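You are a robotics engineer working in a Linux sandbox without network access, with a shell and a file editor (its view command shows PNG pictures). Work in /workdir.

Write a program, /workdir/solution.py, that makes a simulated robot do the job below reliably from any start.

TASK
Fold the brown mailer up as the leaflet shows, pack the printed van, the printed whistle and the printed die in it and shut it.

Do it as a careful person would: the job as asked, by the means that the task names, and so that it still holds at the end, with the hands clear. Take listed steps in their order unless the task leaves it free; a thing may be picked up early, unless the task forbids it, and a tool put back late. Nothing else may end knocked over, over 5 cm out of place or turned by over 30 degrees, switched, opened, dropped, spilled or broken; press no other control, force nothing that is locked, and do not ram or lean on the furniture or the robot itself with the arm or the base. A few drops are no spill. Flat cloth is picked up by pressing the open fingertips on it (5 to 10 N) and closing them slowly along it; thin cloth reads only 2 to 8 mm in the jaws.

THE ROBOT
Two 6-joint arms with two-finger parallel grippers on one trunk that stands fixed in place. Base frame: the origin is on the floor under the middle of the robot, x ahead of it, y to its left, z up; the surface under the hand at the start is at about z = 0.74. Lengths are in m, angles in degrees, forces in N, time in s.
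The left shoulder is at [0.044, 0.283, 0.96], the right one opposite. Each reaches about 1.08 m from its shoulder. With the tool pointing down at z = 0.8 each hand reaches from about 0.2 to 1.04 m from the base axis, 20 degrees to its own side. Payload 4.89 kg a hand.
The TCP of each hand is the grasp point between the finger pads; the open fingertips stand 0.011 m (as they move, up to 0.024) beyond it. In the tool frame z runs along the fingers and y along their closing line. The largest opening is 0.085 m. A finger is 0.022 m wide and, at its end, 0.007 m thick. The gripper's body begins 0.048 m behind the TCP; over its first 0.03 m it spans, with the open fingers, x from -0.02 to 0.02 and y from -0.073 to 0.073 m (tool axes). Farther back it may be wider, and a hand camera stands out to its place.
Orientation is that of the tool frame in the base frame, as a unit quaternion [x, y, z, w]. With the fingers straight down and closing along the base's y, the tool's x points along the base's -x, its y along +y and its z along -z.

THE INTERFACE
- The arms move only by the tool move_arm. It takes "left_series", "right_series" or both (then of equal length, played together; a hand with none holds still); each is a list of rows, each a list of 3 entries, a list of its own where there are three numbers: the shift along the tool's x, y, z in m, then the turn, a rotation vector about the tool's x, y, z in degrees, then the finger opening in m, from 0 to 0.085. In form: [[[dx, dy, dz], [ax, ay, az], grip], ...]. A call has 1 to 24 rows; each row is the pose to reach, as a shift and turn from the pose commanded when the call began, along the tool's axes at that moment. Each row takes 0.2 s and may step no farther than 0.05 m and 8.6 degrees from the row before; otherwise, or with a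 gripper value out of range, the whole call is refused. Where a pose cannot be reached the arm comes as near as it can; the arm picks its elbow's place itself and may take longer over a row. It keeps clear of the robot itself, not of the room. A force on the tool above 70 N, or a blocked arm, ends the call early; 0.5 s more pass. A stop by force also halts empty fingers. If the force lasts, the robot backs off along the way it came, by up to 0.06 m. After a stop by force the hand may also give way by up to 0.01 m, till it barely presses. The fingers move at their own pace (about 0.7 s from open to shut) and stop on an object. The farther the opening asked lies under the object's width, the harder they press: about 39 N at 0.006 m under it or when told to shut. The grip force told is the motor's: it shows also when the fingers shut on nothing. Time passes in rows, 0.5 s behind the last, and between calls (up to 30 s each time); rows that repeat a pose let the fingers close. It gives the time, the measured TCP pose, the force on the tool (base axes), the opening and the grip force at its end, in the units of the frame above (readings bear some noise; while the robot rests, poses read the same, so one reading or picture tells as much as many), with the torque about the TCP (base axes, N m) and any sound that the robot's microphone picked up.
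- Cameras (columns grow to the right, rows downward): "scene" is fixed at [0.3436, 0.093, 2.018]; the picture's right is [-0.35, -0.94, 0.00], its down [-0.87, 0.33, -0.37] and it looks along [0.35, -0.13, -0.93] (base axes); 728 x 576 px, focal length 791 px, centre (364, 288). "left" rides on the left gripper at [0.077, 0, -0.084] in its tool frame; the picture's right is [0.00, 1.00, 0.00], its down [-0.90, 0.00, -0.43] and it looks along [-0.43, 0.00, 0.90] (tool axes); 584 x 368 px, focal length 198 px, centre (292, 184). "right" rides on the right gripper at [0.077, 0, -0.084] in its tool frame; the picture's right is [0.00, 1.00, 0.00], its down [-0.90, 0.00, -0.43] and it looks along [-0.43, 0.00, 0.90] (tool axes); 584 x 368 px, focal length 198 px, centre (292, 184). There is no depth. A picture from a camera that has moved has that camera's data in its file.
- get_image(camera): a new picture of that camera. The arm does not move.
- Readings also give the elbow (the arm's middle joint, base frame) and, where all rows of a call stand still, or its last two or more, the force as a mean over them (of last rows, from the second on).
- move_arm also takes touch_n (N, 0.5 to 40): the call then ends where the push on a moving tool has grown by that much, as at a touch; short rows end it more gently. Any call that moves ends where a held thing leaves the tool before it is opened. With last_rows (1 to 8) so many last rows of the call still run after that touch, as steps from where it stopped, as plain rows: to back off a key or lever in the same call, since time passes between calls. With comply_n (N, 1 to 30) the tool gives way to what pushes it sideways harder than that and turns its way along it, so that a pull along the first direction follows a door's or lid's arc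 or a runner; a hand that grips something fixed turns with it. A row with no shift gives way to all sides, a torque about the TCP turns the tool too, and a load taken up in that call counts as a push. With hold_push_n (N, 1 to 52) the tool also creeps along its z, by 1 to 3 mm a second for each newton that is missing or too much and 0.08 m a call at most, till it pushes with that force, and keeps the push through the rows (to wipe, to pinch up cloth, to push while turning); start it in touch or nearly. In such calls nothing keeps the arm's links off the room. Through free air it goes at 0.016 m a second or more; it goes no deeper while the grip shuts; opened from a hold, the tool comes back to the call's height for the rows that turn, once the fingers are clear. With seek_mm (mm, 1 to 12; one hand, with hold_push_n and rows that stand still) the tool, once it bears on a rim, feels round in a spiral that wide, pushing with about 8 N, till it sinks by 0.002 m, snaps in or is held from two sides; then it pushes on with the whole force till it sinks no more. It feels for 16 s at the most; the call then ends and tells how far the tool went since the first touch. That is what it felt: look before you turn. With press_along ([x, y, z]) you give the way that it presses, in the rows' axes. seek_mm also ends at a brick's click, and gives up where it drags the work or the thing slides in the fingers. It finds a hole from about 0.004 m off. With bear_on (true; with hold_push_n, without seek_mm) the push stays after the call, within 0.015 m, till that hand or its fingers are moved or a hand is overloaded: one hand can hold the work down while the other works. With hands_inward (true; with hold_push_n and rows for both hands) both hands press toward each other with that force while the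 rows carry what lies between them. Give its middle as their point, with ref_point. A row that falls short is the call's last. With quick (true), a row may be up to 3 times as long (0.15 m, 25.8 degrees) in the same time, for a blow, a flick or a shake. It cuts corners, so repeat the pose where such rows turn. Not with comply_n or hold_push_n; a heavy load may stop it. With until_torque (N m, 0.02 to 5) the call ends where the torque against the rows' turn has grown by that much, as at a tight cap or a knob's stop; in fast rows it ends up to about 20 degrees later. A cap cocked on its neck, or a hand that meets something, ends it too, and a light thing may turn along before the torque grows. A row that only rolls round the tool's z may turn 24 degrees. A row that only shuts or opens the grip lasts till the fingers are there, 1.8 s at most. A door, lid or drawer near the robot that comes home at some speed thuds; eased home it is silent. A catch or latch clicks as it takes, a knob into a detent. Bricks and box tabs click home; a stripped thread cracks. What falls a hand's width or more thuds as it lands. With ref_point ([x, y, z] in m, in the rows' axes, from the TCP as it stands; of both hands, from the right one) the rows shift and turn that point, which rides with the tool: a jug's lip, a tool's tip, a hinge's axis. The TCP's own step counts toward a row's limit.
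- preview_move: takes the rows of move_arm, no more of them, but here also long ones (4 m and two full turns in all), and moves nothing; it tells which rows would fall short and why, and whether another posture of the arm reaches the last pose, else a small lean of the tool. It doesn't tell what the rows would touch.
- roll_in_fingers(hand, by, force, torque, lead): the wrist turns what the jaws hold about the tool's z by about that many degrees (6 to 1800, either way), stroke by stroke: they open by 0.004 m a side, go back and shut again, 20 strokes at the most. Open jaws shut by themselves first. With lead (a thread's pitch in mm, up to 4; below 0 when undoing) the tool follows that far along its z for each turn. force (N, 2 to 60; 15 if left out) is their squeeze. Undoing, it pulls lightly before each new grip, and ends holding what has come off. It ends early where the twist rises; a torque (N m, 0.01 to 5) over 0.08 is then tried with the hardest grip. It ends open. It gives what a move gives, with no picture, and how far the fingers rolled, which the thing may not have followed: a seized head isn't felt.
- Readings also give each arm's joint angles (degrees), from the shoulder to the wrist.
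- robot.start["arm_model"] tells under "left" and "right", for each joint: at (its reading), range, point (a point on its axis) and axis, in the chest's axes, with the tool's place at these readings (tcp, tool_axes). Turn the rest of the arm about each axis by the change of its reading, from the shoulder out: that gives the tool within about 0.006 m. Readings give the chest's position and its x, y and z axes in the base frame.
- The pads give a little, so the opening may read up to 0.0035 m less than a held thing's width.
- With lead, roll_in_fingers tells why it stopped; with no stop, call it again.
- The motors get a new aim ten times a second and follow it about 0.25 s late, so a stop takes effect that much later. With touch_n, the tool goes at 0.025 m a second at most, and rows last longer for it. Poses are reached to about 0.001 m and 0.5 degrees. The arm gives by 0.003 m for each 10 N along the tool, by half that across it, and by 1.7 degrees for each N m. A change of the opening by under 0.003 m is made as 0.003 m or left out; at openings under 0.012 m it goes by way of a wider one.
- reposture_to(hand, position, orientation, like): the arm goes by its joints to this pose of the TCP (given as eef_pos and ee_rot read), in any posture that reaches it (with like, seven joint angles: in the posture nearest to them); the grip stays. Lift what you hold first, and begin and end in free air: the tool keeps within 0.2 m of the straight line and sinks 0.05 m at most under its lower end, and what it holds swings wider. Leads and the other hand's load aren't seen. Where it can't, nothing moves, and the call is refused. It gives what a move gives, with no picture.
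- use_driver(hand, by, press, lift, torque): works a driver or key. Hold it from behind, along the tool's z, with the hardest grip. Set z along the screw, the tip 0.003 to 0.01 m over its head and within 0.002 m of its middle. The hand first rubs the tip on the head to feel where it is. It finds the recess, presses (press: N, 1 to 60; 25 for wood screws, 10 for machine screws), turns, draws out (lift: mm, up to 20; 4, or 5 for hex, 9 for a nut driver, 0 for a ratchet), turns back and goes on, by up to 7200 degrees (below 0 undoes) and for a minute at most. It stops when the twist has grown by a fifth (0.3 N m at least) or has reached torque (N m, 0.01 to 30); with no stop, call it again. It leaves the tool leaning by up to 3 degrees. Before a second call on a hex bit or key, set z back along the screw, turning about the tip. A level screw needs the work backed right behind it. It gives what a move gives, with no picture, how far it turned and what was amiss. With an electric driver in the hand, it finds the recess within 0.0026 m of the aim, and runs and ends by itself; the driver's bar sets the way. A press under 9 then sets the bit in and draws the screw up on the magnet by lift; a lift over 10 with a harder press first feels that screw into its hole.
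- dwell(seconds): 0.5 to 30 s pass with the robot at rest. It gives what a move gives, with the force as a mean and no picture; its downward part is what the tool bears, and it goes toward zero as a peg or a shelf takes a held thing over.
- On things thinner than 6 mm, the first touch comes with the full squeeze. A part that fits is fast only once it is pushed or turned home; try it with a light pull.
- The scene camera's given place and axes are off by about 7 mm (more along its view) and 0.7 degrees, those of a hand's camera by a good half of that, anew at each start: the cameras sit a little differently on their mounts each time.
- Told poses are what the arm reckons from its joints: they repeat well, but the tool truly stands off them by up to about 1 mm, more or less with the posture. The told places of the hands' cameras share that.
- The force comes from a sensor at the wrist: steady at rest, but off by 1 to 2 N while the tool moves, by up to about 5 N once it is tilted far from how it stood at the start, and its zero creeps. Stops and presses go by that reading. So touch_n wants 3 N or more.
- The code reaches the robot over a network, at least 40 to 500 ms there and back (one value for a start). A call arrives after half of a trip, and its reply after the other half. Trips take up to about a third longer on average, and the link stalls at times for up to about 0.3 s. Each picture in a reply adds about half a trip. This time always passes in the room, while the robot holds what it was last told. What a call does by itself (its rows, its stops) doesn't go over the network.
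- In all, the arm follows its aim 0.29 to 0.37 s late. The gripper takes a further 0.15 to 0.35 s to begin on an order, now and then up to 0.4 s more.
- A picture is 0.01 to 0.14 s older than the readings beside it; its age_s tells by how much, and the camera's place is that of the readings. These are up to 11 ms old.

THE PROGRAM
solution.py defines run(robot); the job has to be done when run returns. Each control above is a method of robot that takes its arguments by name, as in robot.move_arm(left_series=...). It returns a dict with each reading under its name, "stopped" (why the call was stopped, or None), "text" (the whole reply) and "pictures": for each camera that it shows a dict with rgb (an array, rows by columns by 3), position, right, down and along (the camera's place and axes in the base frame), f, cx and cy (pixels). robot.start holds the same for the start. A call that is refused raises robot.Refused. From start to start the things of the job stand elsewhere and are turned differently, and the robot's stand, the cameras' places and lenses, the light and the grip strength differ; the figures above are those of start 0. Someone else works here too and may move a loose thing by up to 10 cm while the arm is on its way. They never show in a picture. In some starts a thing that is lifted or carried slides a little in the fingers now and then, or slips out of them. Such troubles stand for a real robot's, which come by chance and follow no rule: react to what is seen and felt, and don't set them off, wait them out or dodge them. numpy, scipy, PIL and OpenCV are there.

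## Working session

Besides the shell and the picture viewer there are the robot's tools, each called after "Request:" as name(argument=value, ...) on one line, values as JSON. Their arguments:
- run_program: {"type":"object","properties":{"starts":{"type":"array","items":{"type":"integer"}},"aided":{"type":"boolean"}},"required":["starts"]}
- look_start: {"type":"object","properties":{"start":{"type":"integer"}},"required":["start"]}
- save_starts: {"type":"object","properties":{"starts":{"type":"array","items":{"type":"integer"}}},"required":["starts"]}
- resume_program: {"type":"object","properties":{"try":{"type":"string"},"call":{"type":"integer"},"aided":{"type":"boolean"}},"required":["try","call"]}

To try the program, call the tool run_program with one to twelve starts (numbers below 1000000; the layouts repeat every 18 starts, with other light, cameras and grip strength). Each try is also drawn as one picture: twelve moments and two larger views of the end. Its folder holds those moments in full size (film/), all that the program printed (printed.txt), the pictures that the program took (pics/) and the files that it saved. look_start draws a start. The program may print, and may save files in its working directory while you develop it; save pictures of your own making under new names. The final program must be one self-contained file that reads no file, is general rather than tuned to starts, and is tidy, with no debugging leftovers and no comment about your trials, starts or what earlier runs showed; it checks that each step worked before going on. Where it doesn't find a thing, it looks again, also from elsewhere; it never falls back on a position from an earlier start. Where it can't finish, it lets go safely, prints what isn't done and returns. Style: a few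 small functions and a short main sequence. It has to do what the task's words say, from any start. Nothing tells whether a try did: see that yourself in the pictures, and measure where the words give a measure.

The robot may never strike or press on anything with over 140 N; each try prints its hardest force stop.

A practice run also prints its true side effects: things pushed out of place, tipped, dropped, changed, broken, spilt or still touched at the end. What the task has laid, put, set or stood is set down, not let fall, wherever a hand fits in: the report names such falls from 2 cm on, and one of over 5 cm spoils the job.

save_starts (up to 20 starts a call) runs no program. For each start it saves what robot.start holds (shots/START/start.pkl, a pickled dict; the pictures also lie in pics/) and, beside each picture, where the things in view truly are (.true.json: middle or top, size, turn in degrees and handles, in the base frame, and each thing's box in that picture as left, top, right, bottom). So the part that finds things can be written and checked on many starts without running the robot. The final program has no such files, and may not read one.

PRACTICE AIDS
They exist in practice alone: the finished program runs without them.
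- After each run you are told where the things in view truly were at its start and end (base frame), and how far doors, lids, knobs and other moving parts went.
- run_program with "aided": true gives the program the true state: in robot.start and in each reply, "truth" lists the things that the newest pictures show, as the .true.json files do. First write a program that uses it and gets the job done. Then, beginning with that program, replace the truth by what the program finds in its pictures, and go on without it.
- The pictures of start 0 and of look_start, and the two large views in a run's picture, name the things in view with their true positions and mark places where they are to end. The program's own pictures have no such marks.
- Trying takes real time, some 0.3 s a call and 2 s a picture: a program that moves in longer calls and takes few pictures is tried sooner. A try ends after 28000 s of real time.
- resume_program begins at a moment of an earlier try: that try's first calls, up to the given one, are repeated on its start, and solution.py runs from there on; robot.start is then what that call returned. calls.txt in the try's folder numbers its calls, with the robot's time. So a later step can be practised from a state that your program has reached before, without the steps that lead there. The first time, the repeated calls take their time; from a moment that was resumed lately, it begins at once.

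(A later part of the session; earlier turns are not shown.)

Request:
run_program(starts=[113,110,117,115], aided=true)

```text
start 113: the program ran to its end; ended at 932 s after 484 calls; force stops 0; side effects: none; picture: runs/057_start113/film.png
truly, at the start (base frame, m): brown mailer middle [0.797, 0.061, 0.741], turned 177.0 degrees; printed van middle [0.8, -0.288, 0.75], turned 127.0 degrees; brown mailer inside top [0.797, 0.057, 0.743], turned 177.0 degrees; printed whistle middle [0.882, -0.233, 0.748], turned -109.0 degrees; printed die middle [0.967, 0.199, 0.75], turned -90.0 degrees; brown mailer right inner wall middle [0.621, 0.069, 0.741], turned to -0.0 degrees (shut 90.0, open 0.0); brown mailer right front ear middle [0.698, 0.144, 0.741], turned to -0.0 degrees (shut 90.0, open 0.0); brown mailer right wall top middle [0.652, 0.067, 0.741], turned to -0.0 degrees (shut 90.0, open 0.0); brown mailer right outer wall middle [0.685, 0.066, 0.741], turned to -0.0 degrees (shut 90.0, open 0.0); brown mailer tuck flap middle [0.787, -0.173, 0.741], turned to -0.0 degrees (shut 90.0, open 0.0); brown mailer right back ear middle [0.691, -0.014, 0.741], turned to 0.0 degrees (shut 90.0, open 0.0); brown mailer front wall middle [0.8, 0.141, 0.741], turned to 0.0 degrees (shut 90.0, open 0.0); nozzle holder middle [0.771, 0.385, 0.749], turned -90.0 degrees; brown mailer right lid wing middle [0.697, -0.095, 0.741], turned to 0.0 degrees (shut 90.0, open 0.0); brown mailer lid middle [0.79, -0.098, 0.741], turned to -0.0 degrees (shut 90.0, open 0.0); brown mailer left lid wing middle [0.883, -0.103, 0.741], turned to 0.0 degrees (shut 90.0, open 0.0)
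truly, at the end (base frame, m): brown mailer middle [0.652, -0.038, 0.741], turned -89.0 degrees; printed van middle [0.669, -0.06, 0.753], turned -178.0 degrees; brown mailer inside top [0.656, -0.038, 0.743], turned -89.0 degrees; printed whistle middle [0.906, -0.271, 0.747], turned -159.0 degrees; printed die middle [0.967, 0.199, 0.75], turned -90.0 degrees; brown mailer left lid wing middle [0.709, 0.056, 0.849], turned to 0.0 degrees (shut 90.0, open 0.0); brown mailer left wall top middle [0.651, 0.042, 0.799], turned to 94.0 degrees (shut 90.0, open 0.0); brown mailer tuck flap middle [0.719, -0.037, 0.924], turned to -0.6 degrees (shut 90.0, open 0.0); brown mailer left outer wall middle [0.651, 0.046, 0.771], turned to 89.5 degrees (shut 90.0, open 0.0); brown mailer left inner wall middle [0.651, 0.039, 0.771], turned to 85.2 degrees (shut 90.0, open 0.0); brown mailer right lid wing middle [0.711, -0.13, 0.849], turned to 0.0 degrees (shut 90.0, open 0.0); brown mailer lid middle [0.71, -0.037, 0.849], turned to -6.0 degrees (shut 90.0, open 0.0); brown mailer front wall middle [0.6, -0.039, 0.77], turned to 89.3 degrees (shut 90.0, open 0.0); brown mailer back wall middle [0.704, -0.037, 0.771], turned to 89.4 degrees (shut 90.0, open 0.0); brown mailer right wall top middle [0.653, -0.118, 0.799], turned to 93.9 degrees (shut 90.0, open 0.0); brown mailer right inner wall middle [0.653, -0.114, 0.771], turned to 85.4 degrees (shut 90.0, open 0.0)
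truly, parts that move: brown mailer right inner wall turns from 90 (shut) to 0 (open) degrees: -0 at the start, -0 to 107.2 on the way, 85.4 at the end; brown mailer right front ear turns from 90 (shut) to 0 (open) degrees: -0 at the start, -72.8 to 166.7 on the way, 89.4 at the end; brown mailer right wall top turns from 90 (shut) to 0 (open) degrees: -0 at the start, -0 to 95.7 on the way, 93.9 at the end; brown mailer right outer wall turns from 90 (shut) to 0 (open) degrees: -0 at the start, -0.1 to 90.6 on the way, 89.5 at the end; brown mailer tuck flap turns from 90 (shut) to 0 (open) degrees: -0 at the start, -0.8 to 10.3 on the way, -0.6 at the end; brown mailer right back ear turns from 90 (shut) to 0 (open) degrees: 0 at the start, -78.8 to 168.4 on the way, 89.4 at the end; brown mailer front wall turns from 90 (shut) to 0 (open) degrees: 0 at the start, -0.3 to 159.6 on the way, 89.3 at the end; brown mailer right lid wing turns from 90 (shut) to 0 (open) degrees: 0 at the start, 0 to 0.1 on the way, 0 at the end
Trouble in rolling the right wall over: the right hand found nothing to press on
Not done: packing it, shutting it (the whistle could not be packed).

start 110: the program ran to its end; ended at 789 s after 413 calls; force stops 0; side effects: none; picture: runs/057_start110/film.png
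truly, at the start (base frame, m): brown mailer middle [0.763, 0.078, 0.741], turned -107.0 degrees; printed van middle [0.825, -0.125, 0.75], turned -96.0 degrees; brown mailer inside top [0.767, 0.077, 0.743], turned -107.0 degrees; printed whistle middle [0.935, -0.259, 0.748], turned -44.0 degrees; printed die middle [1.004, 0.273, 0.75], turned 161.0 degrees; brown mailer left front ear middle [0.718, 0.2, 0.741], turned to -0.0 degrees (shut 90.0, open 0.0); brown mailer front wall middle [0.687, 0.102, 0.741], turned to 0.0 degrees (shut 90.0, open 0.0); brown mailer left outer wall middle [0.797, 0.186, 0.741], turned to -0.0 degrees (shut 90.0, open 0.0); brown mailer left wall top middle [0.807, 0.217, 0.741], turned to -0.0 degrees (shut 90.0, open 0.0); brown mailer left inner wall middle [0.816, 0.247, 0.741], turned to -0.0 degrees (shut 90.0, open 0.0); nozzle middle [0.775, 0.385, 0.761], turned -90.0 degrees; brown mailer right front ear middle [0.657, 0.004, 0.741], turned to -0.0 degrees (shut 90.0, open 0.0); brown mailer right inner wall middle [0.711, -0.09, 0.741], turned to -0.0 degrees (shut 90.0, open 0.0); nozzle holder middle [0.771, 0.385, 0.749], turned -90.0 degrees; brown mailer right wall top middle [0.72, -0.06, 0.741], turned to -0.0 degrees (shut 90.0, open 0.0); brown mailer left back ear middle [0.869, 0.152, 0.741], turned to 0.0 degrees (shut 90.0, open 0.0)
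truly, at the end (base frame, m): brown mailer middle [0.807, -0.033, 0.817], turned -92.0 degrees; printed van middle [0.758, -0.072, 0.75], turned 63.0 degrees; brown mailer inside top [0.804, -0.032, 0.82], turned -92.0 degrees; brown mailer right lid wing middle [0.698, -0.1, 0.778], turned to 92.1 degrees (shut 90.0, open 0.0); brown mailer left lid wing middle [0.702, 0.042, 0.778], turned to 92.0 degrees (shut 90.0, open 0.0); brown mailer back wall middle [0.753, -0.031, 0.841], turned to 90.1 degrees (shut 90.0, open 0.0); brown mailer lid middle [0.689, -0.029, 0.796], turned to -2.3 degrees (shut 90.0, open 0.0); brown mailer right outer wall middle [0.781, -0.115, 0.8], turned to 89.5 degrees (shut 90.0, open 0.0); brown mailer left outer wall middle [0.786, 0.052, 0.8], turned to 89.6 degrees (shut 90.0, open 0.0); brown mailer left wall top middle [0.762, 0.049, 0.782], turned to 80.4 degrees (shut 90.0, open 0.0); brown mailer tuck flap middle [0.626, -0.027, 0.755], turned to -3.0 degrees (shut 90.0, open 0.0); nozzle middle [0.775, 0.385, 0.761], turned -90.0 degrees; nozzle holder middle [0.771, 0.385, 0.749], turned -90.0 degrees; brown mailer front wall middle [0.815, -0.033, 0.759], turned to 89.7 degrees (shut 90.0, open 0.0); silicone sock middle [0.715, 0.52, 0.757], turned 0.0 degrees
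truly, parts that move: brown mailer left front ear turns from 90 (shut) to 0 (open) degrees: -0 at the start, -69.9 to 166.3 on the way, 89.5 at the end; brown mailer front wall turns from 90 (shut) to 0 (open) degrees: 0 at the start, 0 to 158.9 on the way, 89.7 at the end; brown mailer left outer wall turns from 90 (shut) to 0 (open) degrees: -0 at the start, -0.1 to 90.4 on the way, 89.6 at the end; brown mailer left wall top turns from 90 (shut) to 0 (open) degrees: -0 at the start, -0 to 93 on the way, 80.4 at the end; brown mailer left inner wall turns from 90 (shut) to 0 (open) degrees: -0 at the start, -0.2 to 107.8 on the way, 98.7 at the end; brown mailer right front ear turns from 90 (shut) to 0 (open) degrees: -0 at the start, -69.9 to 166.4 on the way, 89.4 at the end; brown mailer right inner wall turns from 90 (shut) to 0 (open) degrees: -0 at the start, -0 to 110.2 on the way, 86 at the end; brown mailer right wall top turns from 90 (shut) to 0 (open) degrees: -0 at the start, -0 to 95.7 on the way, 93.3 at the end
Trouble in rolling the left wall over: the right hand found nothing to press on
Not done: shutting it (the mailer is not to be seen in any shape that it should have).

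start 117: the program ran to its end; ended at 980 s after 481 calls; force stops 0; side effects: none; picture: runs/057_start117/film.png
truly, at the start (base frame, m): brown mailer middle [0.843, -0.021, 0.741], turned 132.0 degrees; printed van middle [0.861, -0.292, 0.75], turned -71.0 degrees; brown mailer inside top [0.84, -0.024, 0.743], turned 132.0 degrees; printed whistle middle [1.014, -0.343, 0.748], turned -83.0 degrees; printed die middle [0.835, 0.183, 0.75], turned 54.0 degrees; brown mailer right inner wall middle [0.725, 0.109, 0.741], turned to -0.0 degrees (shut 90.0, open 0.0); brown mailer tuck flap middle [0.669, -0.179, 0.741], turned to -0.0 degrees (shut 90.0, open 0.0); brown mailer right wall top middle [0.746, 0.086, 0.741], turned to -0.0 degrees (shut 90.0, open 0.0); nozzle middle [0.775, 0.385, 0.761], turned -90.0 degrees; brown mailer right outer wall middle [0.768, 0.062, 0.741], turned to -0.0 degrees (shut 90.0, open 0.0); nozzle holder middle [0.771, 0.385, 0.749], turned -90.0 degrees; brown mailer right back ear middle [0.716, 0.002, 0.741], turned to 0.0 degrees (shut 90.0, open 0.0); brown mailer right lid wing middle [0.662, -0.06, 0.741], turned to 0.0 degrees (shut 90.0, open 0.0); brown mailer lid middle [0.725, -0.128, 0.741], turned to -0.0 degrees (shut 90.0, open 0.0); brown mailer right front ear middle [0.833, 0.108, 0.741], turned to -0.0 degrees (shut 90.0, open 0.0); brown mailer left lid wing middle [0.787, -0.197, 0.741], turned to 0.0 degrees (shut 90.0, open 0.0)
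truly, at the end (base frame, m): brown mailer middle [0.815, -0.046, 0.817], turned -95.0 degrees; printed van middle [0.777, -0.092, 0.75], turned -95.0 degrees; brown mailer inside top [0.811, -0.046, 0.819], turned -95.0 degrees; printed whistle middle [0.793, -0.001, 0.748], turned -118.0 degrees; brown mailer right lid wing middle [0.702, -0.107, 0.779], turned to 93.5 degrees (shut 90.0, open 0.0); brown mailer left lid wing middle [0.715, 0.034, 0.779], turned to 92.8 degrees (shut 90.0, open 0.0); brown mailer back wall middle [0.761, -0.041, 0.841], turned to 90.2 degrees (shut 90.0, open 0.0); brown mailer lid middle [0.697, -0.035, 0.796], turned to -2.1 degrees (shut 90.0, open 0.0); brown mailer right outer wall middle [0.783, -0.127, 0.8], turned to 89.5 degrees (shut 90.0, open 0.0); brown mailer left outer wall middle [0.799, 0.039, 0.8], turned to 89.6 degrees (shut 90.0, open 0.0); brown mailer left wall top middle [0.775, 0.038, 0.783], turned to 81.1 degrees (shut 90.0, open 0.0); brown mailer tuck flap middle [0.634, -0.029, 0.755], turned to -2.8 degrees (shut 90.0, open 0.0); nozzle middle [0.775, 0.385, 0.761], turned -90.0 degrees; nozzle holder middle [0.771, 0.385, 0.749], turned -90.0 degrees; brown mailer front wall middle [0.822, -0.047, 0.759], turned to 89.7 degrees (shut 90.0, open 0.0); silicone sock middle [0.715, 0.52, 0.757], turned 0.0 degrees
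truly, parts that move: brown mailer right inner wall turns from 90 (shut) to 0 (open) degrees: -0 at the start, -0 to 119.4 on the way, 86.1 at the end; brown mailer tuck flap turns from 90 (shut) to 0 (open) degrees: -0 at the start, -2.8 to 9.8 on the way, -2.8 at the end; brown mailer right wall top turns from 90 (shut) to 0 (open) degrees: -0 at the start, -0 to 95.8 on the way, 93.2 at the end; brown mailer right outer wall turns from 90 (shut) to 0 (open) degrees: -0 at the start, -0.1 to 90.5 on the way, 89.5 at the end; brown mailer right back ear turns from 90 (shut) to 0 (open) degrees: 0 at the start, -78.9 to 169.9 on the way, 89.4 at the end; brown mailer right lid wing turns from 90 (shut) to 0 (open) degrees: 0 at the start, 0 to 172 on the way, 93.5 at the end; brown mailer lid turns from 90 (shut) to 0 (open) degrees: -0 at the start, -33.5 to 121.9 on the way, -2.1 at the end; brown mailer right front ear turns from 90 (shut) to 0 (open) degrees: -0 at the start, -73.9 to 166.4 on the way, 89.4 at the end
Trouble in rolling the left wall over: the right hand found nothing to press on
Not done: shutting it (the mailer is not to be seen in any shape that it should have).

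start 115: the program ran to its end; ended at 992 s after 489 calls; force stops 0; side effects: none; picture: runs/057_start115/film.png
truly, at the start (base frame, m): brown mailer middle [0.868, 0.024, 0.741], turned 89.0 degrees; printed van middle [0.936, -0.245, 0.75], turned 165.0 degrees; brown mailer inside top [0.864, 0.024, 0.743], turned 89.0 degrees; printed whistle middle [0.971, -0.318, 0.748], turned 134.0 degrees; printed die middle [0.998, 0.239, 0.75], turned -23.0 degrees; brown mailer right lid wing middle [0.71, 0.121, 0.741], turned to 0.0 degrees (shut 90.0, open 0.0); brown mailer tuck flap middle [0.633, 0.029, 0.741], turned to -0.0 degrees (shut 90.0, open 0.0); brown mailer lid middle [0.708, 0.028, 0.741], turned to -0.0 degrees (shut 90.0, open 0.0); brown mailer right back ear middle [0.791, 0.128, 0.741], turned to 0.0 degrees (shut 90.0, open 0.0); nozzle middle [0.825, 0.335, 0.761], turned -90.0 degrees; brown mailer back wall middle [0.787, 0.026, 0.741], turned to -0.0 degrees (shut 90.0, open 0.0); nozzle holder middle [0.821, 0.335, 0.749], turned -90.0 degrees; brown mailer left inner wall middle [0.864, -0.152, 0.741], turned to -0.0 degrees (shut 90.0, open 0.0); brown mailer left lid wing middle [0.706, -0.065, 0.741], turned to 0.0 degrees (shut 90.0, open 0.0); brown mailer right inner wall middle [0.871, 0.201, 0.741], turned to -0.0 degrees (shut 90.0, open 0.0); brown mailer right wall top middle [0.871, 0.169, 0.741], turned to -0.0 degrees (shut 90.0, open 0.0)
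truly, at the end (base frame, m): brown mailer right wall top middle [0.712, -0.118, 0.799], turned to 92.8 degrees (shut 90.0, open 0.0); brown mailer left wall top middle [0.706, 0.042, 0.8], turned to 80.5 degrees (shut 90.0, open 0.0); brown mailer right outer wall middle [0.712, -0.121, 0.771], turned to 89.5 degrees (shut 90.0, open 0.0); brown mailer right lid wing middle [0.714, -0.109, 0.777], turned to 92.7 degrees (shut 90.0, open 0.0); brown mailer right inner wall middle [0.712, -0.114, 0.771], turned to 86.5 degrees (shut 90.0, open 0.0); brown mailer left outer wall middle [0.706, 0.046, 0.771], turned to 89.6 degrees (shut 90.0, open 0.0); brown mailer left inner wall middle [0.706, 0.038, 0.772], turned to 98.7 degrees (shut 90.0, open 0.0); brown mailer left lid wing middle [0.708, 0.033, 0.777], turned to 92.2 degrees (shut 90.0, open 0.0); brown mailer lid middle [0.711, -0.038, 0.798], turned to 91.4 degrees (shut 90.0, open 0.0); brown mailer tuck flap middle [0.661, -0.04, 0.772], turned to 88.0 degrees (shut 90.0, open 0.0); brown mailer front wall middle [0.657, -0.04, 0.77], turned to 89.5 degrees (shut 90.0, open 0.0); brown mailer back wall middle [0.761, -0.036, 0.771], turned to 89.8 degrees (shut 90.0, open 0.0); nozzle middle [0.825, 0.335, 0.761], turned -90.0 degrees; nozzle holder middle [0.821, 0.335, 0.749], turned -90.0 degrees; silicone sock middle [0.765, 0.47, 0.757], turned 0.0 degrees
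truly, parts that move: brown mailer right lid wing turns from 90 (shut) to 0 (open) degrees: 0 at the start, 0 to 172 on the way, 92.7 at the end; brown mailer tuck flap turns from 90 (shut) to 0 (open) degrees: -0 at the start, -0 to 118.7 on the way, 88 at the end; brown mailer lid turns from 90 (shut) to 0 (open) degrees: -0 at the start, -37.6 to 116.3 on the way, 91.4 at the end; brown mailer right back ear turns from 90 (shut) to 0 (open) degrees: 0 at the start, -78.8 to 169.6 on the way, 89.4 at the end; brown mailer back wall turns from 90 (shut) to 0 (open) degrees: -0 at the start, -0 to 161.8 on the way, 89.8 at the end; brown mailer left inner wall turns from 90 (shut) to 0 (open) degrees: -0 at the start, -0 to 107.3 on the way, 98.7 at the end; brown mailer left lid wing turns from 90 (shut) to 0 (open) degrees: 0 at the start, 0 to 172 on the way, 92.2 at the end; brown mailer right inner wall turns from 90 (shut) to 0 (open) degrees: -0 at the start, -0 to 115.9 on the way, 86.5 at the end
Trouble in raising the back wall: the right hand found nothing to press on
Trouble in rolling the left wall over: the right hand found nothing to press on
```

```bash
cd /workdir; python dev/sum.py 57
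```

```text
057_start110 NOT DONE slides 3 parks 1 grips 4 rolls 4 clicks 2 again [] min fit 0.29
     TROUBLE 296 the right hand found nothing to press on
     FAILED 408 the mailer is not to be seen in any shape that it should have
      bw=89? fw=89 lbe=90? lfe=90? liw=102 llw=92 low=90 lwt=77 l=1 rbe=89? rfe=89? riw=86 rlw=92 row=90 rwt=94 | 19 657 -2 tilt 0 Trouble in rolling the left wall over: the right hand found nothing to press on
Not done: shutting it (the mailer is not to be seen in any shape that it should have).
057_start113 NOT DONE slides 4 parks 2 grips 4 rolls 4 clicks 2 again [] min fit 0.86
     TROUBLE 259 the right hand found nothing to press on
     FAILED 479 the whistle could not be packed
      bw=89 fw=89 lbe=89? lfe=89? liw=85 low=90 lwt=94 l=-6 rbe=89? rfe=89? riw=85 row=90 rwt=94 tf=-1 | 38 652 1 tilt 0 Trouble in rolling the right wall over: the right hand found nothing to press on
Not done: packing it, shutting it (the whistle could not be packed).
057_start115 DONE slides 5 parks 0 grips 3 rolls 4 clicks 2 again ['raising the back wall', 'folding the right ears'] min fit 0.87
     TROUBLE 105 the right hand found nothing to press on
     TROUBLE 368 the right hand found nothing to press on
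      bw=90 fw=90 lbe=90? lfe=90? liw=99 llw=92 low=90 lwt=80 l=91 rbe=89? rfe=89? riw=86 rlw=93 row=90 rwt=93 tf=88 | 38 709 2 tilt 0 Trouble in raising the back wall: the right hand found nothing to press on
Trouble in rolling the left wall over: the right hand found nothing to press on
057_start117 NOT DONE slides 5 parks 2 grips 5 rolls 4 clicks 2 again [] min fit 0.32
     TROUBLE 366 the right hand found nothing to press on
     FAILED 476 the mailer is not to be seen in any shape that it should have
      bw=89? fw=89 lbe=90? lfe=90? liw=100 llw=93 low=90 lwt=80 l=1 rbe=89? rfe=89? riw=86 rlw=94 row=90 rwt=94 | 24 663 -5 tilt 0 Trouble in rolling the left wall over: the right hand found nothing to press on
Not done: shutting it (the mailer is not to be seen in any shape that it should have).
```

```bash
cd /workdir && grep -n "" runs/057_start110/log.txt | sed -n '/rolling the left/,$p' | cut -c1-190 | grep -v "inside?" | awk '!/over (van|whistle|die)/' | cut -d: -f2-
```

```text
== rolling the left wall over
[280] hold r [ 31. 646.   4.  14.  -0.] e=[-0.3  0.1  8.5] F=[ 0. -5. 18.] w=0.0 
[282] over l [-57. 650.  49. -50.   1.] e=[0.4 0.4 2.6] F=[-0.  2.  5.] w=22.4 
      bw=89 fw=89 lbe=89 lfe=90 liw=35 low=85 lwt=82 l=-7? rbe=89? rfe=89? riw=86 row=90 rwt=94 tf=-1? | 22 652 -1 tilt 0
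[285] rolled l [-61. 650.  47. -50.   1.] e=[-3.7  0.8  0.5] F=[-11.   3.   1.] w=22.8 
      bw=89 fw=89 lbe=89 lfe=89 liw=71 low=89 lwt=92 l=-6 rbe=89? rfe=89? riw=86 row=90? rwt=94 tf=-1? | 15 651 -2 tilt 0
[286] rolled r [-41. 642.  23.  19.  -0.] e=[ 3.  -0.4 -0.6] F=[10.  0.  0.] w=0.0 
TROUBLE 296 the right hand found nothing to press on
   fits [0.87, 0.87, 0.84, 0.85, 0.67, 0.67]
[302] t=563.6 SEEN [ 18.5 654.3] -1.8 m=1.00 b=90 l=-8 t=0 rbe=87 lbe=80 f=89 rfe=85 lfe=80 ro=98 ri=86 rt=100 lo=91 li=90 lt=84
     true bw=89? fw=89 lbe=90 lfe=90 liw=103 low=90 lwt=76 l=-6? rbe=89? rfe=89? riw=86 row=90 rwt=94 tf=-1 | 19 653 -2 tilt 0
   fits [0.88, 0.88]
[306] t=569.1 SEEN [ 18.4 654.3] -1.8 m=1.00 b=90 l=-8 t=0 rbe=86 lbe=80 f=89 rfe=86 lfe=80 ro=98 ri=86 rt=99 lo=91 li=90 lt=84
     true bw=89? fw=89 lbe=90? lfe=90 liw=103 low=90 lwt=76 l=-6? rbe=89? rfe=89? riw=86 row=90 rwt=94 tf=-1 | 19 653 -2 tilt 0
[315] gripped r [259. 855.   8.   0. -12.] e=[-1.1  0.3  0.8] F=[ 0. -0.  3.] w=23.1 
[317] carried r [ 41. 666.  24.  -0. -14.] e=[-0.3 -1.   0.1] F=[ 0. -0.  2.] w=22.8 
[318] down r [ 41. 666.  14.  -0. -14.] e=[0. 0. 0.] F=[-0. -0.  1.] w=22.4 stopped in row 1 (right hand): the force
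   fits [0.89, 0.88]
[324] t=600.3 SEEN [ 18.4 654. ] -1.8 m=1.00 b=89 l=-7 t=-0 rbe=86 lbe=80 f=89 rfe=85 lfe=80 ro=98 ri=86 rt=100 lo=91 li=90 lt=84
     true bw=89? fw=89 lbe=90? lfe=90 liw=103 low=90 lwt=76 l=-6? rbe=89? rfe=89? riw=86 row=90 rwt=94 tf=-1 | 19 653 -2 tilt 0
[333] gripped r [264. 941.   9.  -0. -12.] e=[-0.1  0.1  2.3] F=[ 0. -1.  1.] w=22.1 
[335] carried r [ -2. 678.  26.  -1. -14.] e=[ 0.7 -0.1  1.5] F=[ 1. -1.  1.] w=22.1 
[336] down r [ -2. 678.  16.  -1. -14.] e=[0. 0. 0.] F=[ 1. -0.  0.] w=22.1 stopped in row 1 (right hand): the force
   fits [0.88, 0.88]
[342] t=632.7 SEEN [ 18.2 652.7] -1.6 m=1.00 b=90 l=-7 t=0 rbe=87 lbe=80 f=89 rfe=86 lfe=80 ro=98 ri=86 rt=100 lo=95 li=93 lt=95
     true bw=89? fw=89 lbe=90? lfe=90 liw=103 low=90 lwt=76 l=-6? rbe=89? rfe=89? riw=86 row=90 rwt=94 tf=-1 | 19 652 -1 tilt 0
[351] gripped l [-271. 1008.    6.   -0.  -12.] e=[0.7 0.4 0.2] F=[-1.  1.  2.] w=20.1 
[353] carried l [ 26. 628.  24.  -0.   0.] e=[ 0.4 -0.6  0.4] F=[-0.  1.  1.] w=20.1 
[354] down l [ 26. 628.  10.  -0.   0.] e=[0. 0. 0.] F=[0. 0. 2.] w=20.1 stopped in row 1 (left hand): the force 
   fits [0.91, 0.91]
[360] t=663.1 SEEN [ 18.1 652.8] -1.6 m=1.00 b=90 l=-8 t=0 rbe=86 lbe=80 f=89 rfe=84 lfe=80 ro=98 ri=86 rt=100 lo=91 li=96 lt=91
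     true bw=89? fw=89 lbe=90? lfe=90 liw=102 low=90 lwt=77 l=-6 rbe=89? rfe=89? riw=86 row=90 rwt=94 tf=-1 | 19 652 -1 tilt 0
== folding the right wing
[362] pinched l [ 20. 706. 146.  -0.   0.] e=[ 0.4 -0.4  0.4] F=[-0. -0. -0.] w=2.7 
[364] top r [ 56. 693. 118.  28. -40.] e=[ 0.2 -0.8  0.2] F=[ 1. -5.  1.] w=0.0 
      bw=89 fw=89 lbe=90? lfe=90? liw=102 low=90? lwt=77 l=1 rbe=89? rfe=89? riw=86 rlw=172 row=90 rwt=94 | 19 656 -1 tilt 0
   fits [0.9, 0.9, 0.86, 0.87, 0.81, 0.81]
[371] t=692.9 SEEN [ 17.9 655.4] -2.0 m=1.00 b=90 l=1 t=-1 rbe=85 lbe=80 f=89 rfe=86 lfe=80 ro=98 ri=86 rt=100 lo=91 li=90 lt=84 rw=93
     true bw=89? fw=89 lbe=90? lfe=90? liw=102 low=90 lwt=77 l=1 rbe=89? rfe=89? riw=86 rlw=92 row=90 rwt=94 | 19 654 -2 tilt 0
== folding the left wing
[373] pinched r [ 19. 709. 147.   0.  -0.] e=[-0.7 -0.1  0.6] F=[-0. -0.  2.] w=2.7 
[375] top l [-18. 698. 118. -30. -38.] e=[-0.2 -0.8  0.1] F=[-2.  0. -1.] w=0.0 
      bw=89 fw=89 lbe=90? lfe=90? liw=102 llw=172 low=90 lwt=77 l=2 rbe=89? rfe=89? riw=86 rlw=92 row=90? rwt=94 | 20 657 -2 tilt 1
   fits [0.93, 0.93, 0.9, 0.9, 0.82, 0.81]
[382] t=724.6 SEEN [ 18.6 658.2] -2.1 m=1.00 b=90 l=1 t=-1 rbe=87 lbe=82 f=89 rfe=86 lfe=79 ro=98 ri=86 rt=99 lo=92 li=90 lt=91 rw=94 lw=96
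     true bw=89? fw=89 lbe=90? lfe=90? liw=102 llw=92 low=90 lwt=77 l=1 rbe=89? rfe=89? riw=86 rlw=92 row=90 rwt=94 | 19 657 -2 tilt 0
== folding the tuck flap
    384 ['heard: click']
[390] hold l [-63. 668.  59. -32.   1.] e=[-1.1  0.8  9.5] F=[-5. -0. 20.] w=0.0 
[392] pinched r [ 20. 710. 171.   0.   0.] e=[-0.3 -0.1  0.3] F=[-0. -0.  1.] w=2.7 
   fits [0.34, 0.25, 0.3, 0.23, 0.32, 0.22]
   fits [0.37, 0.26, 0.32, 0.2, 0.3, 0.23]
   fits [0.29, 0.21, 0.29, 0.16, 0.25, 0.21]
FAILED 408 the mailer is not to be seen in any shape that it should have
```

```bash
cd /workdir && sed -n '/rolling the left/,$p' runs/057_start113/log.txt | cut -c1-170 | sed -n '22,75p'
```

```text
[339] worked r [-33. 642.  22.  19.  -0.] e=[ 4.7  0.3 -3.6] F=[14.  2. -5.] w=0.0 
      bw=89 fw=89 lbe=90 lfe=90 liw=99 low=90 lwt=82 l=-6 rbe=89? rfe=89? riw=85 row=90? rwt=94 tf=-1? | 32 652 -1 tilt 2
[351] pressed l [-42. 650.  35. -51.  -0.] e=[-4.1  2.3 17.1] F=[-11.  -2.  40.] w=30.0 
      bw=89 fw=89 lbe=89 lfe=89 liw=85 low=90 lwt=96 l=-6 rbe=89? rfe=89? riw=85 row=90? rwt=94 tf=-1? | 34 652 -1 tilt 7
[352] pressed r [-32. 641.  15.  19.  -0.] e=[ 2.  -0.8 -2.3] F=[ 8.  1. -5.] w=0.0 
[356] worked r [-32. 642.  23.  19.  -0.] e=[ 4.2  0.8 -0.7] F=[14.  0.  0.] w=0.0 
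      bw=89 fw=89 lbe=89 lfe=89 liw=85 low=90 lwt=96 l=-6 rbe=89? rfe=89? riw=85 row=90? rwt=94 tf=-1? | 34 652 0 tilt 6
[367] pressed l [-39. 650.  34. -52.  -0.] e=[-1.4  2.1 19.2] F=[-6. -6. 44.] w=30.0 
      bw=89 fw=89 lbe=89 lfe=89 liw=85 low=90 lwt=96 l=-6 rbe=89? rfe=89? riw=85 row=90? rwt=94 tf=-1? | 37 651 -1 tilt 9
[368] pressed r [-29. 642.  14.  19.   0.] e=[ 2.6  0.3 -1.7] F=[10.  4. -4.] w=0.0 
   resumed after stopped in row 4 (left hand): the held thing left the tool; 
   fits [0.88, 0.87, 0.85, 0.87, 0.68, 0.67]
[376] t=753.0 SEEN [ 39.  653.7] 1.0 m=1.00 b=91 l=-7 t=0 rbe=79 lbe=84 f=87 rfe=80 lfe=83 ro=99 ri=92 rt=93 lo=91 li=90 lt=97
     true bw=89? fw=89 lbe=89 lfe=89 liw=85 low=90 lwt=95 l=-6 rbe=89? rfe=89? riw=85 row=90 rwt=94 tf=-1 | 38 652 1 tilt 0
   fits [0.86, 0.86]
[380] t=759.5 SEEN [ 38.9 653.8] 1.0 m=1.00 b=91 l=-8 t=1 rbe=87 lbe=84 f=89 rfe=94 lfe=82 ro=99 ri=94 rt=92 lo=91 li=90 lt=97
     true bw=89? fw=89 lbe=89? lfe=89? liw=85 low=90 lwt=95 l=-6 rbe=89? rfe=89? riw=85 row=90 rwt=94 tf=-1 | 38 652 1 tilt 0
   inside? van []
   over van 110 (array([374.1, 776.2,   0. ]), -57, 2.4) true 373 774 10 -57 tilt 0
   over van 45 (array([374.1, 776.5,   0. ]), -57, 2.8) true 373 774 10 -57 tilt 0
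[389] gripped r [370. 774.   8.  -3. -12.] e=[-0.5 -0.5  1.3] F=[ 0.  1. -1.] w=25.2 
[391] carried r [ 61. 666.  24.   0. -14.] e=[-0.1  0.   0.4] F=[-0.  1. -0.] w=25.2 
[392] down r [ 60. 666.  13.   0. -14.] e=[0. 0. 0.] F=[1. 1. 0.] w=25.2 stopped in row 1 (right hand): the force
   fits [0.88, 0.88]
[398] t=792.3 SEEN [ 38.7 653.9] 0.9 m=1.00 b=91 l=-7 t=0 rbe=79 lbe=84 f=88 rfe=80 lfe=82 ro=99 ri=93 rt=93 lo=90 li=90 lt=97
     true bw=89 fw=89 lbe=89? lfe=89? liw=85 low=90 lwt=94 l=-6 rbe=89? rfe=89? riw=85 row=90 rwt=94 tf=-1 | 38 652 1 tilt 0
   inside? van [[22.0, 16.0], [24.0, 16.0], [20.0, 16.0]]
   inside? whistle []
   over whistle 110 (array([284.6, 951.6,   0. ]), 50, 4.1) true 285 946 8 71 tilt 0
   over whistle 45 (array([283.8, 951.5,   0. ]), 54, 3.6) true 285 946 8 71 tilt 0
[407] gripped r [291. 946.   8.   0. -12.] e=[-1.   1.1  0.5] F=[1. 0. 2.] w=22.3 
[408] carried r [258. 893.  50.   0. -12.] e=[0. 0. 0.] F=[ 1.  1. -1.] w=12.7 stopped in row 9 (right hand): the held 
   fits [0.87, 0.87]
[413] t=818.1 SEEN [ 38.6 653.7] 1.0 m=1.00 b=91 l=-7 t=0 rbe=79 lbe=84 f=88 rfe=85 lfe=82 ro=98 ri=92 rt=93 lo=98 li=89 lt=97
     true bw=89 fw=89 lbe=89? lfe=89? liw=85 low=90 lwt=94 l=-6 rbe=89? rfe=89? riw=85 row=90 rwt=94 tf=-1 | 38 652 1 tilt 0
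   inside? van [[22.0, 16.0], [24.0, 16.0], [19.0, 17.0]]
   inside? whistle []
   over whistle 110 (array([269.9, 908.4,   0. ]), 22, 15.5) true 271 906 7 21 tilt 90
   over whistle 45 None true 271 906 7 21 tilt 90
   fits [0.87, 0.86]
[423] t=833.9 SEEN [ 38.6 653.9] 1.0 m=1.00 b=91 l=-7 t=0 rbe=79 lbe=85 f=88 rfe=79 lfe=83 ro=98 ri=93 rt=93 lo=98 li=90 lt=97
     true bw=89 fw=89 lbe=89? lfe=89? liw=85 low=90 lwt=94 l=-6 rbe=89? rfe=89? riw=85 row=90 rwt=94 tf=-1 | 38 652 1 tilt 0
   inside? van [[23.0, 16.0], [24.0, 16.0], [20.0, 16.0]]
   inside? whistle []
   over whistle 110 (array([269.9, 908.9,   0. ]), 20, 15.3) true 271 906 7 21 tilt 90
   over whistle 45 None true 271 906 7 21 tilt 90
   fits [0.87, 0.87]
[433] t=849.6 SEEN [ 38.7 654. ] 1.0 m=1.00 b=91 l=-7 t=0 rbe=85 lbe=85 f=87 rfe=80 lfe=82 ro=98 ri=92 rt=93 lo=98 li=89 lt=97
     true bw=89 fw=89 lbe=89? lfe=89? liw=85 low=90 lwt=94 l=-6 rbe=89? rfe=89? riw=85 row=90 rwt=94 tf=-1 | 38 652 1 tilt 0
   inside? van [[22.0, 16.0], [24.0, 16.0], [20.0, 17.0]]
   inside? whistle []
   over whistle 110 (array([269.9, 909. ,   0. ]), 22, 14.2) true 271 906 7 21 tilt 90
   over whistle 45 None true 271 906 7 21 tilt 90
   fits [0.88, 0.88]
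```

```bash
cd /workdir; ls; wc -l src/*; cat src/1_arms.py
```

```text
__pycache__
dev
last.sh
mk.sh
pics
runs
shots
solution.py
src
start0
tab.py
v
  219 src/1_arms.py
  223 src/2_vision.py
  210 src/3_handling.py
  292 src/4_folding.py
   78 src/5_main.py
   37 src/9_dev.py
 1059 total
"""Folds the brown mailer up, packs the van, the whistle and the die in it and shuts it.

Lengths are in mm and angles in degrees, in the table frame: x to the robot's right, y ahead, z up from the table.
A way (waypoint) is [tip x, y, z, lean toward x, lean toward y, spin about the fingers, finger gap]. A side is 1 for
right and -1 for left. Card springs back, so each flap is folded far enough past square to come to rest upright.
"""
import re
from contextlib import suppress

import cv2
import numpy as np
from numpy.lib.stride_tricks import sliding_window_view
from scipy.ndimage import map_coordinates
from scipy.optimize import least_squares
from scipy.spatial.transform import Rotation

X, Y, Z = np.eye(3)
HANDS = {1: "right", -1: "left"}
TO_BASE = np.column_stack([-Y, X, Z])
TABLE = np.array([0, 0, 0.74])


class Failed(Exception):
    """A step did not work."""


# ---------------------------------------------------------------- geometry

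def sin(angle):
    return np.sin(np.radians(angle))


def cos(angle):
    return np.cos(np.radians(angle))


def wrap(angle, period=360):
    return (angle + period / 2) % period - period / 2


def rot(vector):
    return Rotation.from_rotvec(np.array(vector, float), degrees=True).as_matrix()


def rotvec(R):
    return Rotation.from_matrix(R).as_rotvec(degrees=True)


def tool_axes(lean, spin):
    """With no lean and no spin the fingers point down and close along x, and the camera is on the robot's side."""
    return rot([-lean[1], lean[0], 0]) @ rot(spin * Z) @ np.column_stack([-Y, -X, -Z])


def finger_length(gap):
    """How far the fingertips stand beyond the TCP."""
    return 57.15 * np.sqrt(1 - (gap / 114.3 - 0.106) ** 2) - 32.6


def tool_pose(way):
    R = tool_axes(way[3:5], way[5])
    return way[:3] - finger_length(way[6]) * R[:, 2], R


def shifted(way, shift):
    return way + np.r_[shift, 0, 0, 0, 0]


def within_reach(side, way):
    """The way, leaning back toward the robot as far as the arm's reach demands."""
    wrist_x = side * (way[0] + 275 * sin(way[3]))
    room = 965 - (430 - wrist_x) ** 2 / 1700 - 0.19 * way[2] - way[1]
    return np.r_[way[:4], min(way[4], np.degrees(np.arcsin(np.clip(room / 275, -0.6, 1)))), way[5:]]


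def above_table(side, way):
    """The way, raised so that its height is that of the fingertips' lowest corner."""
    way = within_reach(side, way)
    R = tool_axes(way[3:5], way[5])
    return shifted(way, (11 * abs(R[2, 0]) + (way[6] / 2 + 4) * abs(R[2, 1])) * Z)


class Place:
    """A frame that lies on the table. With side -1 it is mirrored, so that one move serves either hand."""

    def __init__(self, x=0, y=0, turn=0, side=1):
        self.origin, self.turn, self.side = np.array([x, y, 0.0]), turn, side
        self.R = rot(turn * Z) @ np.diag([side, 1, 1])

    def point(self, local):
        return self.origin + np.asarray(local, float) @ self.R.T

    def local(self, point):
        return (point - self.origin) @ self.R

    def seen_from(self, side):
        return Place(*self.origin[:2], self.turn, side)

    def way(self, tip, lean=(0, 0), spin=0, gap=0):
        return np.r_[self.point(tip), self.R[:2, :2] @ lean, self.side * spin + self.turn, gap]


# ---------------------------------------------------------------- the robot

class Arms:
    """Moves the hands through ways, and keeps what is known of the cameras' errors."""

    def __init__(self, robot):
        self.robot, self.reply, self.clicks = robot, robot.start, 0
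        self.n, self.T = 0, {}; note(self, robot.start)  #dev
        self.aim = {side: self.measured(side, min(self.gap(side), 85)) for side in HANDS}
        self.errors = {camera: np.zeros(6) for camera in ("scene", "left", "right")}

    def read(self, side, name):
        return np.array(self.reply[f"{HANDS[side]}_{name}"])

    def force(self, side):
        return self.read(side, "wrist_force") @ TO_BASE

    def gap(self, side):
        return 1000 * self.read(side, "grip_width")

    def measured(self, side, gap):
        R = TO_BASE.T @ Rotation.from_quat(self.read(side, "ee_rot")).as_matrix()
        tip = 1000 * (self.read(side, "eef_pos") - TABLE) @ TO_BASE + finger_length(gap) * R[:, 2]
        slant = np.hypot(*R[:2, 2]) + 1e-9
        lean = -R[:2, 2] / slant * np.degrees(np.arctan2(slant, -R[2, 2]))
        joints = self.read(side, "joint angles")
        about = side * (joints[0] - joints[-1])
        return np.r_[tip, lean, about + wrap(-rotvec(tool_axes(lean, 0).T @ R)[2] - about), gap]

    def path(self, side, ways, step):
        """The ways, with more between them so that no row is too long."""
        path, last = [], self.aim[side]
        for way in (within_reach(side, way) for way in ways):
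            change = way - last
            angle = np.linalg.norm(change[3:5]) + abs(change[5])
            count = int(max((np.linalg.norm(change[:3]) + 0.45 * angle) / step, angle / 7, abs(change[6]) / 20)) + 1
            path += [last + change * (k + 1) / count for k in range(count)]
            last = way
        return path

    def rows(self, side, path):
        p0, R0 = tool_pose(self.aim[side])
        return [[((p - p0) @ R0 / 1000).tolist(), rotvec(R0.T @ R).tolist(), float(np.clip(way[6], 0, 85)) / 1000]
                for way, (p, R) in zip(path, map(tool_pose, path))]

    def move(self, ways, step=35, rest=0, carrying=False, **options):
        """Moves hands together, each through its ways. True if a touch, or losing the load, ended the move."""
        paths = {side: self.path(side, ways[side], step) for side in ways}
        count = max(map(len, paths.values())) + rest
        paths = {side: (path + path[-1:] * count)[:count] for side, path in paths.items()}
        for first in range(0, count, 24):
            parts = {side: path[first:first + 24] for side, path in paths.items()}
            series = {f"{HANDS[side]}_series": self.rows(side, part) for side, part in parts.items()}
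            try:
                self.reply = self.robot.move_arm(**series, **options)
            except self.robot.Refused as refusal:
                raise Failed(f"a move was refused: {refusal}") from refusal
            self.n += 1; text(self)  #dev
            self.clicks += len(re.findall("heard:.*click", self.reply["text"]))
            stopped, short = self.reply["stopped"], "short by" in self.reply["text"]
            for side, part in parts.items():
                self.aim[side] = self.measured(side, part[-1][6]) if stopped or short else part[-1]
            if stopped:
                self.keep_pressing(HANDS.keys() - parts.keys())
            if stopped and "left the tool" in stopped and not carrying:
                done = first + int(re.search(r"row (\d+)", stopped).group(1))
                log("   resumed after", stopped[:60])  #dev
                return self.move({side: path[max(0, done - 2):] for side, path in paths.items()}, step, **options)
            if stopped and ("left the tool" in stopped or "touch_n" in options):
                return True
            if stopped or short:
                raise Failed(stopped or "a pose is out of reach")
        return False

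    def keep_pressing(self, sides):
        """A stop slackens the idle hand as well; this takes it back to its aim."""
        for side in sides:
            aim, self.aim[side] = self.aim[side], self.measured(side, self.aim[side][6])
            if np.linalg.norm(aim[:3] - self.aim[side][:3]) > 2:
                self.go(side, aim, step=4, rest=1)

    def go(self, side, *ways, **options):
        return self.move({side: ways}, **options)

    def shift(self, side, shift, **options):
        return self.go(side, shifted(self.aim[side], shift), **options)

    def touch(self, side, depth, **options):
        if not self.shift(side, -depth * Z, touch_n=4, **options):
            raise Failed(f"the {HANDS[side]} hand found nothing under it")

    def press(self, side, direction, force, zero):
        """Goes on along a direction, in small steps, till the hand presses with that force."""
        for _ in range(9):
            missing = force + (self.force(side) - zero) @ direction
            log("   missing", round(missing, 1), np.round(self.force(side) - zero, 1), np.round(self.measured(side, 0)[:3], 1))  #dev2
            if abs(missing) < 1.5:
                return self.aim[side]
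            self.shift(side, 0.33 * missing * direction, rest=2)
        raise Failed(f"the {HANDS[side]} hand found nothing to press on")

    def hold(self, side, force):
        """Bears down on what lies under the fingertips, till the hand is moved again."""
        zero = self.force(side)
        self.touch(side, 25)
        self.press(side, -Z, force, zero)

    def withdraw(self):
        """Lets go and draws both hands straight back from whatever they were doing."""
        for side in HANDS:
            with suppress(Failed):
                way = self.measured(side, min(self.gap(side) + 10, 85))
                self.go(side, way, way, shifted(way, -max(90, 170 - way[2]) * tool_pose(way)[1][:, 2]), step=15)

    def views(self, *cameras):
        return [View(camera, self.robot.get_image(camera=camera)["pictures"][camera], self.errors[camera])
                for camera in cameras]
```

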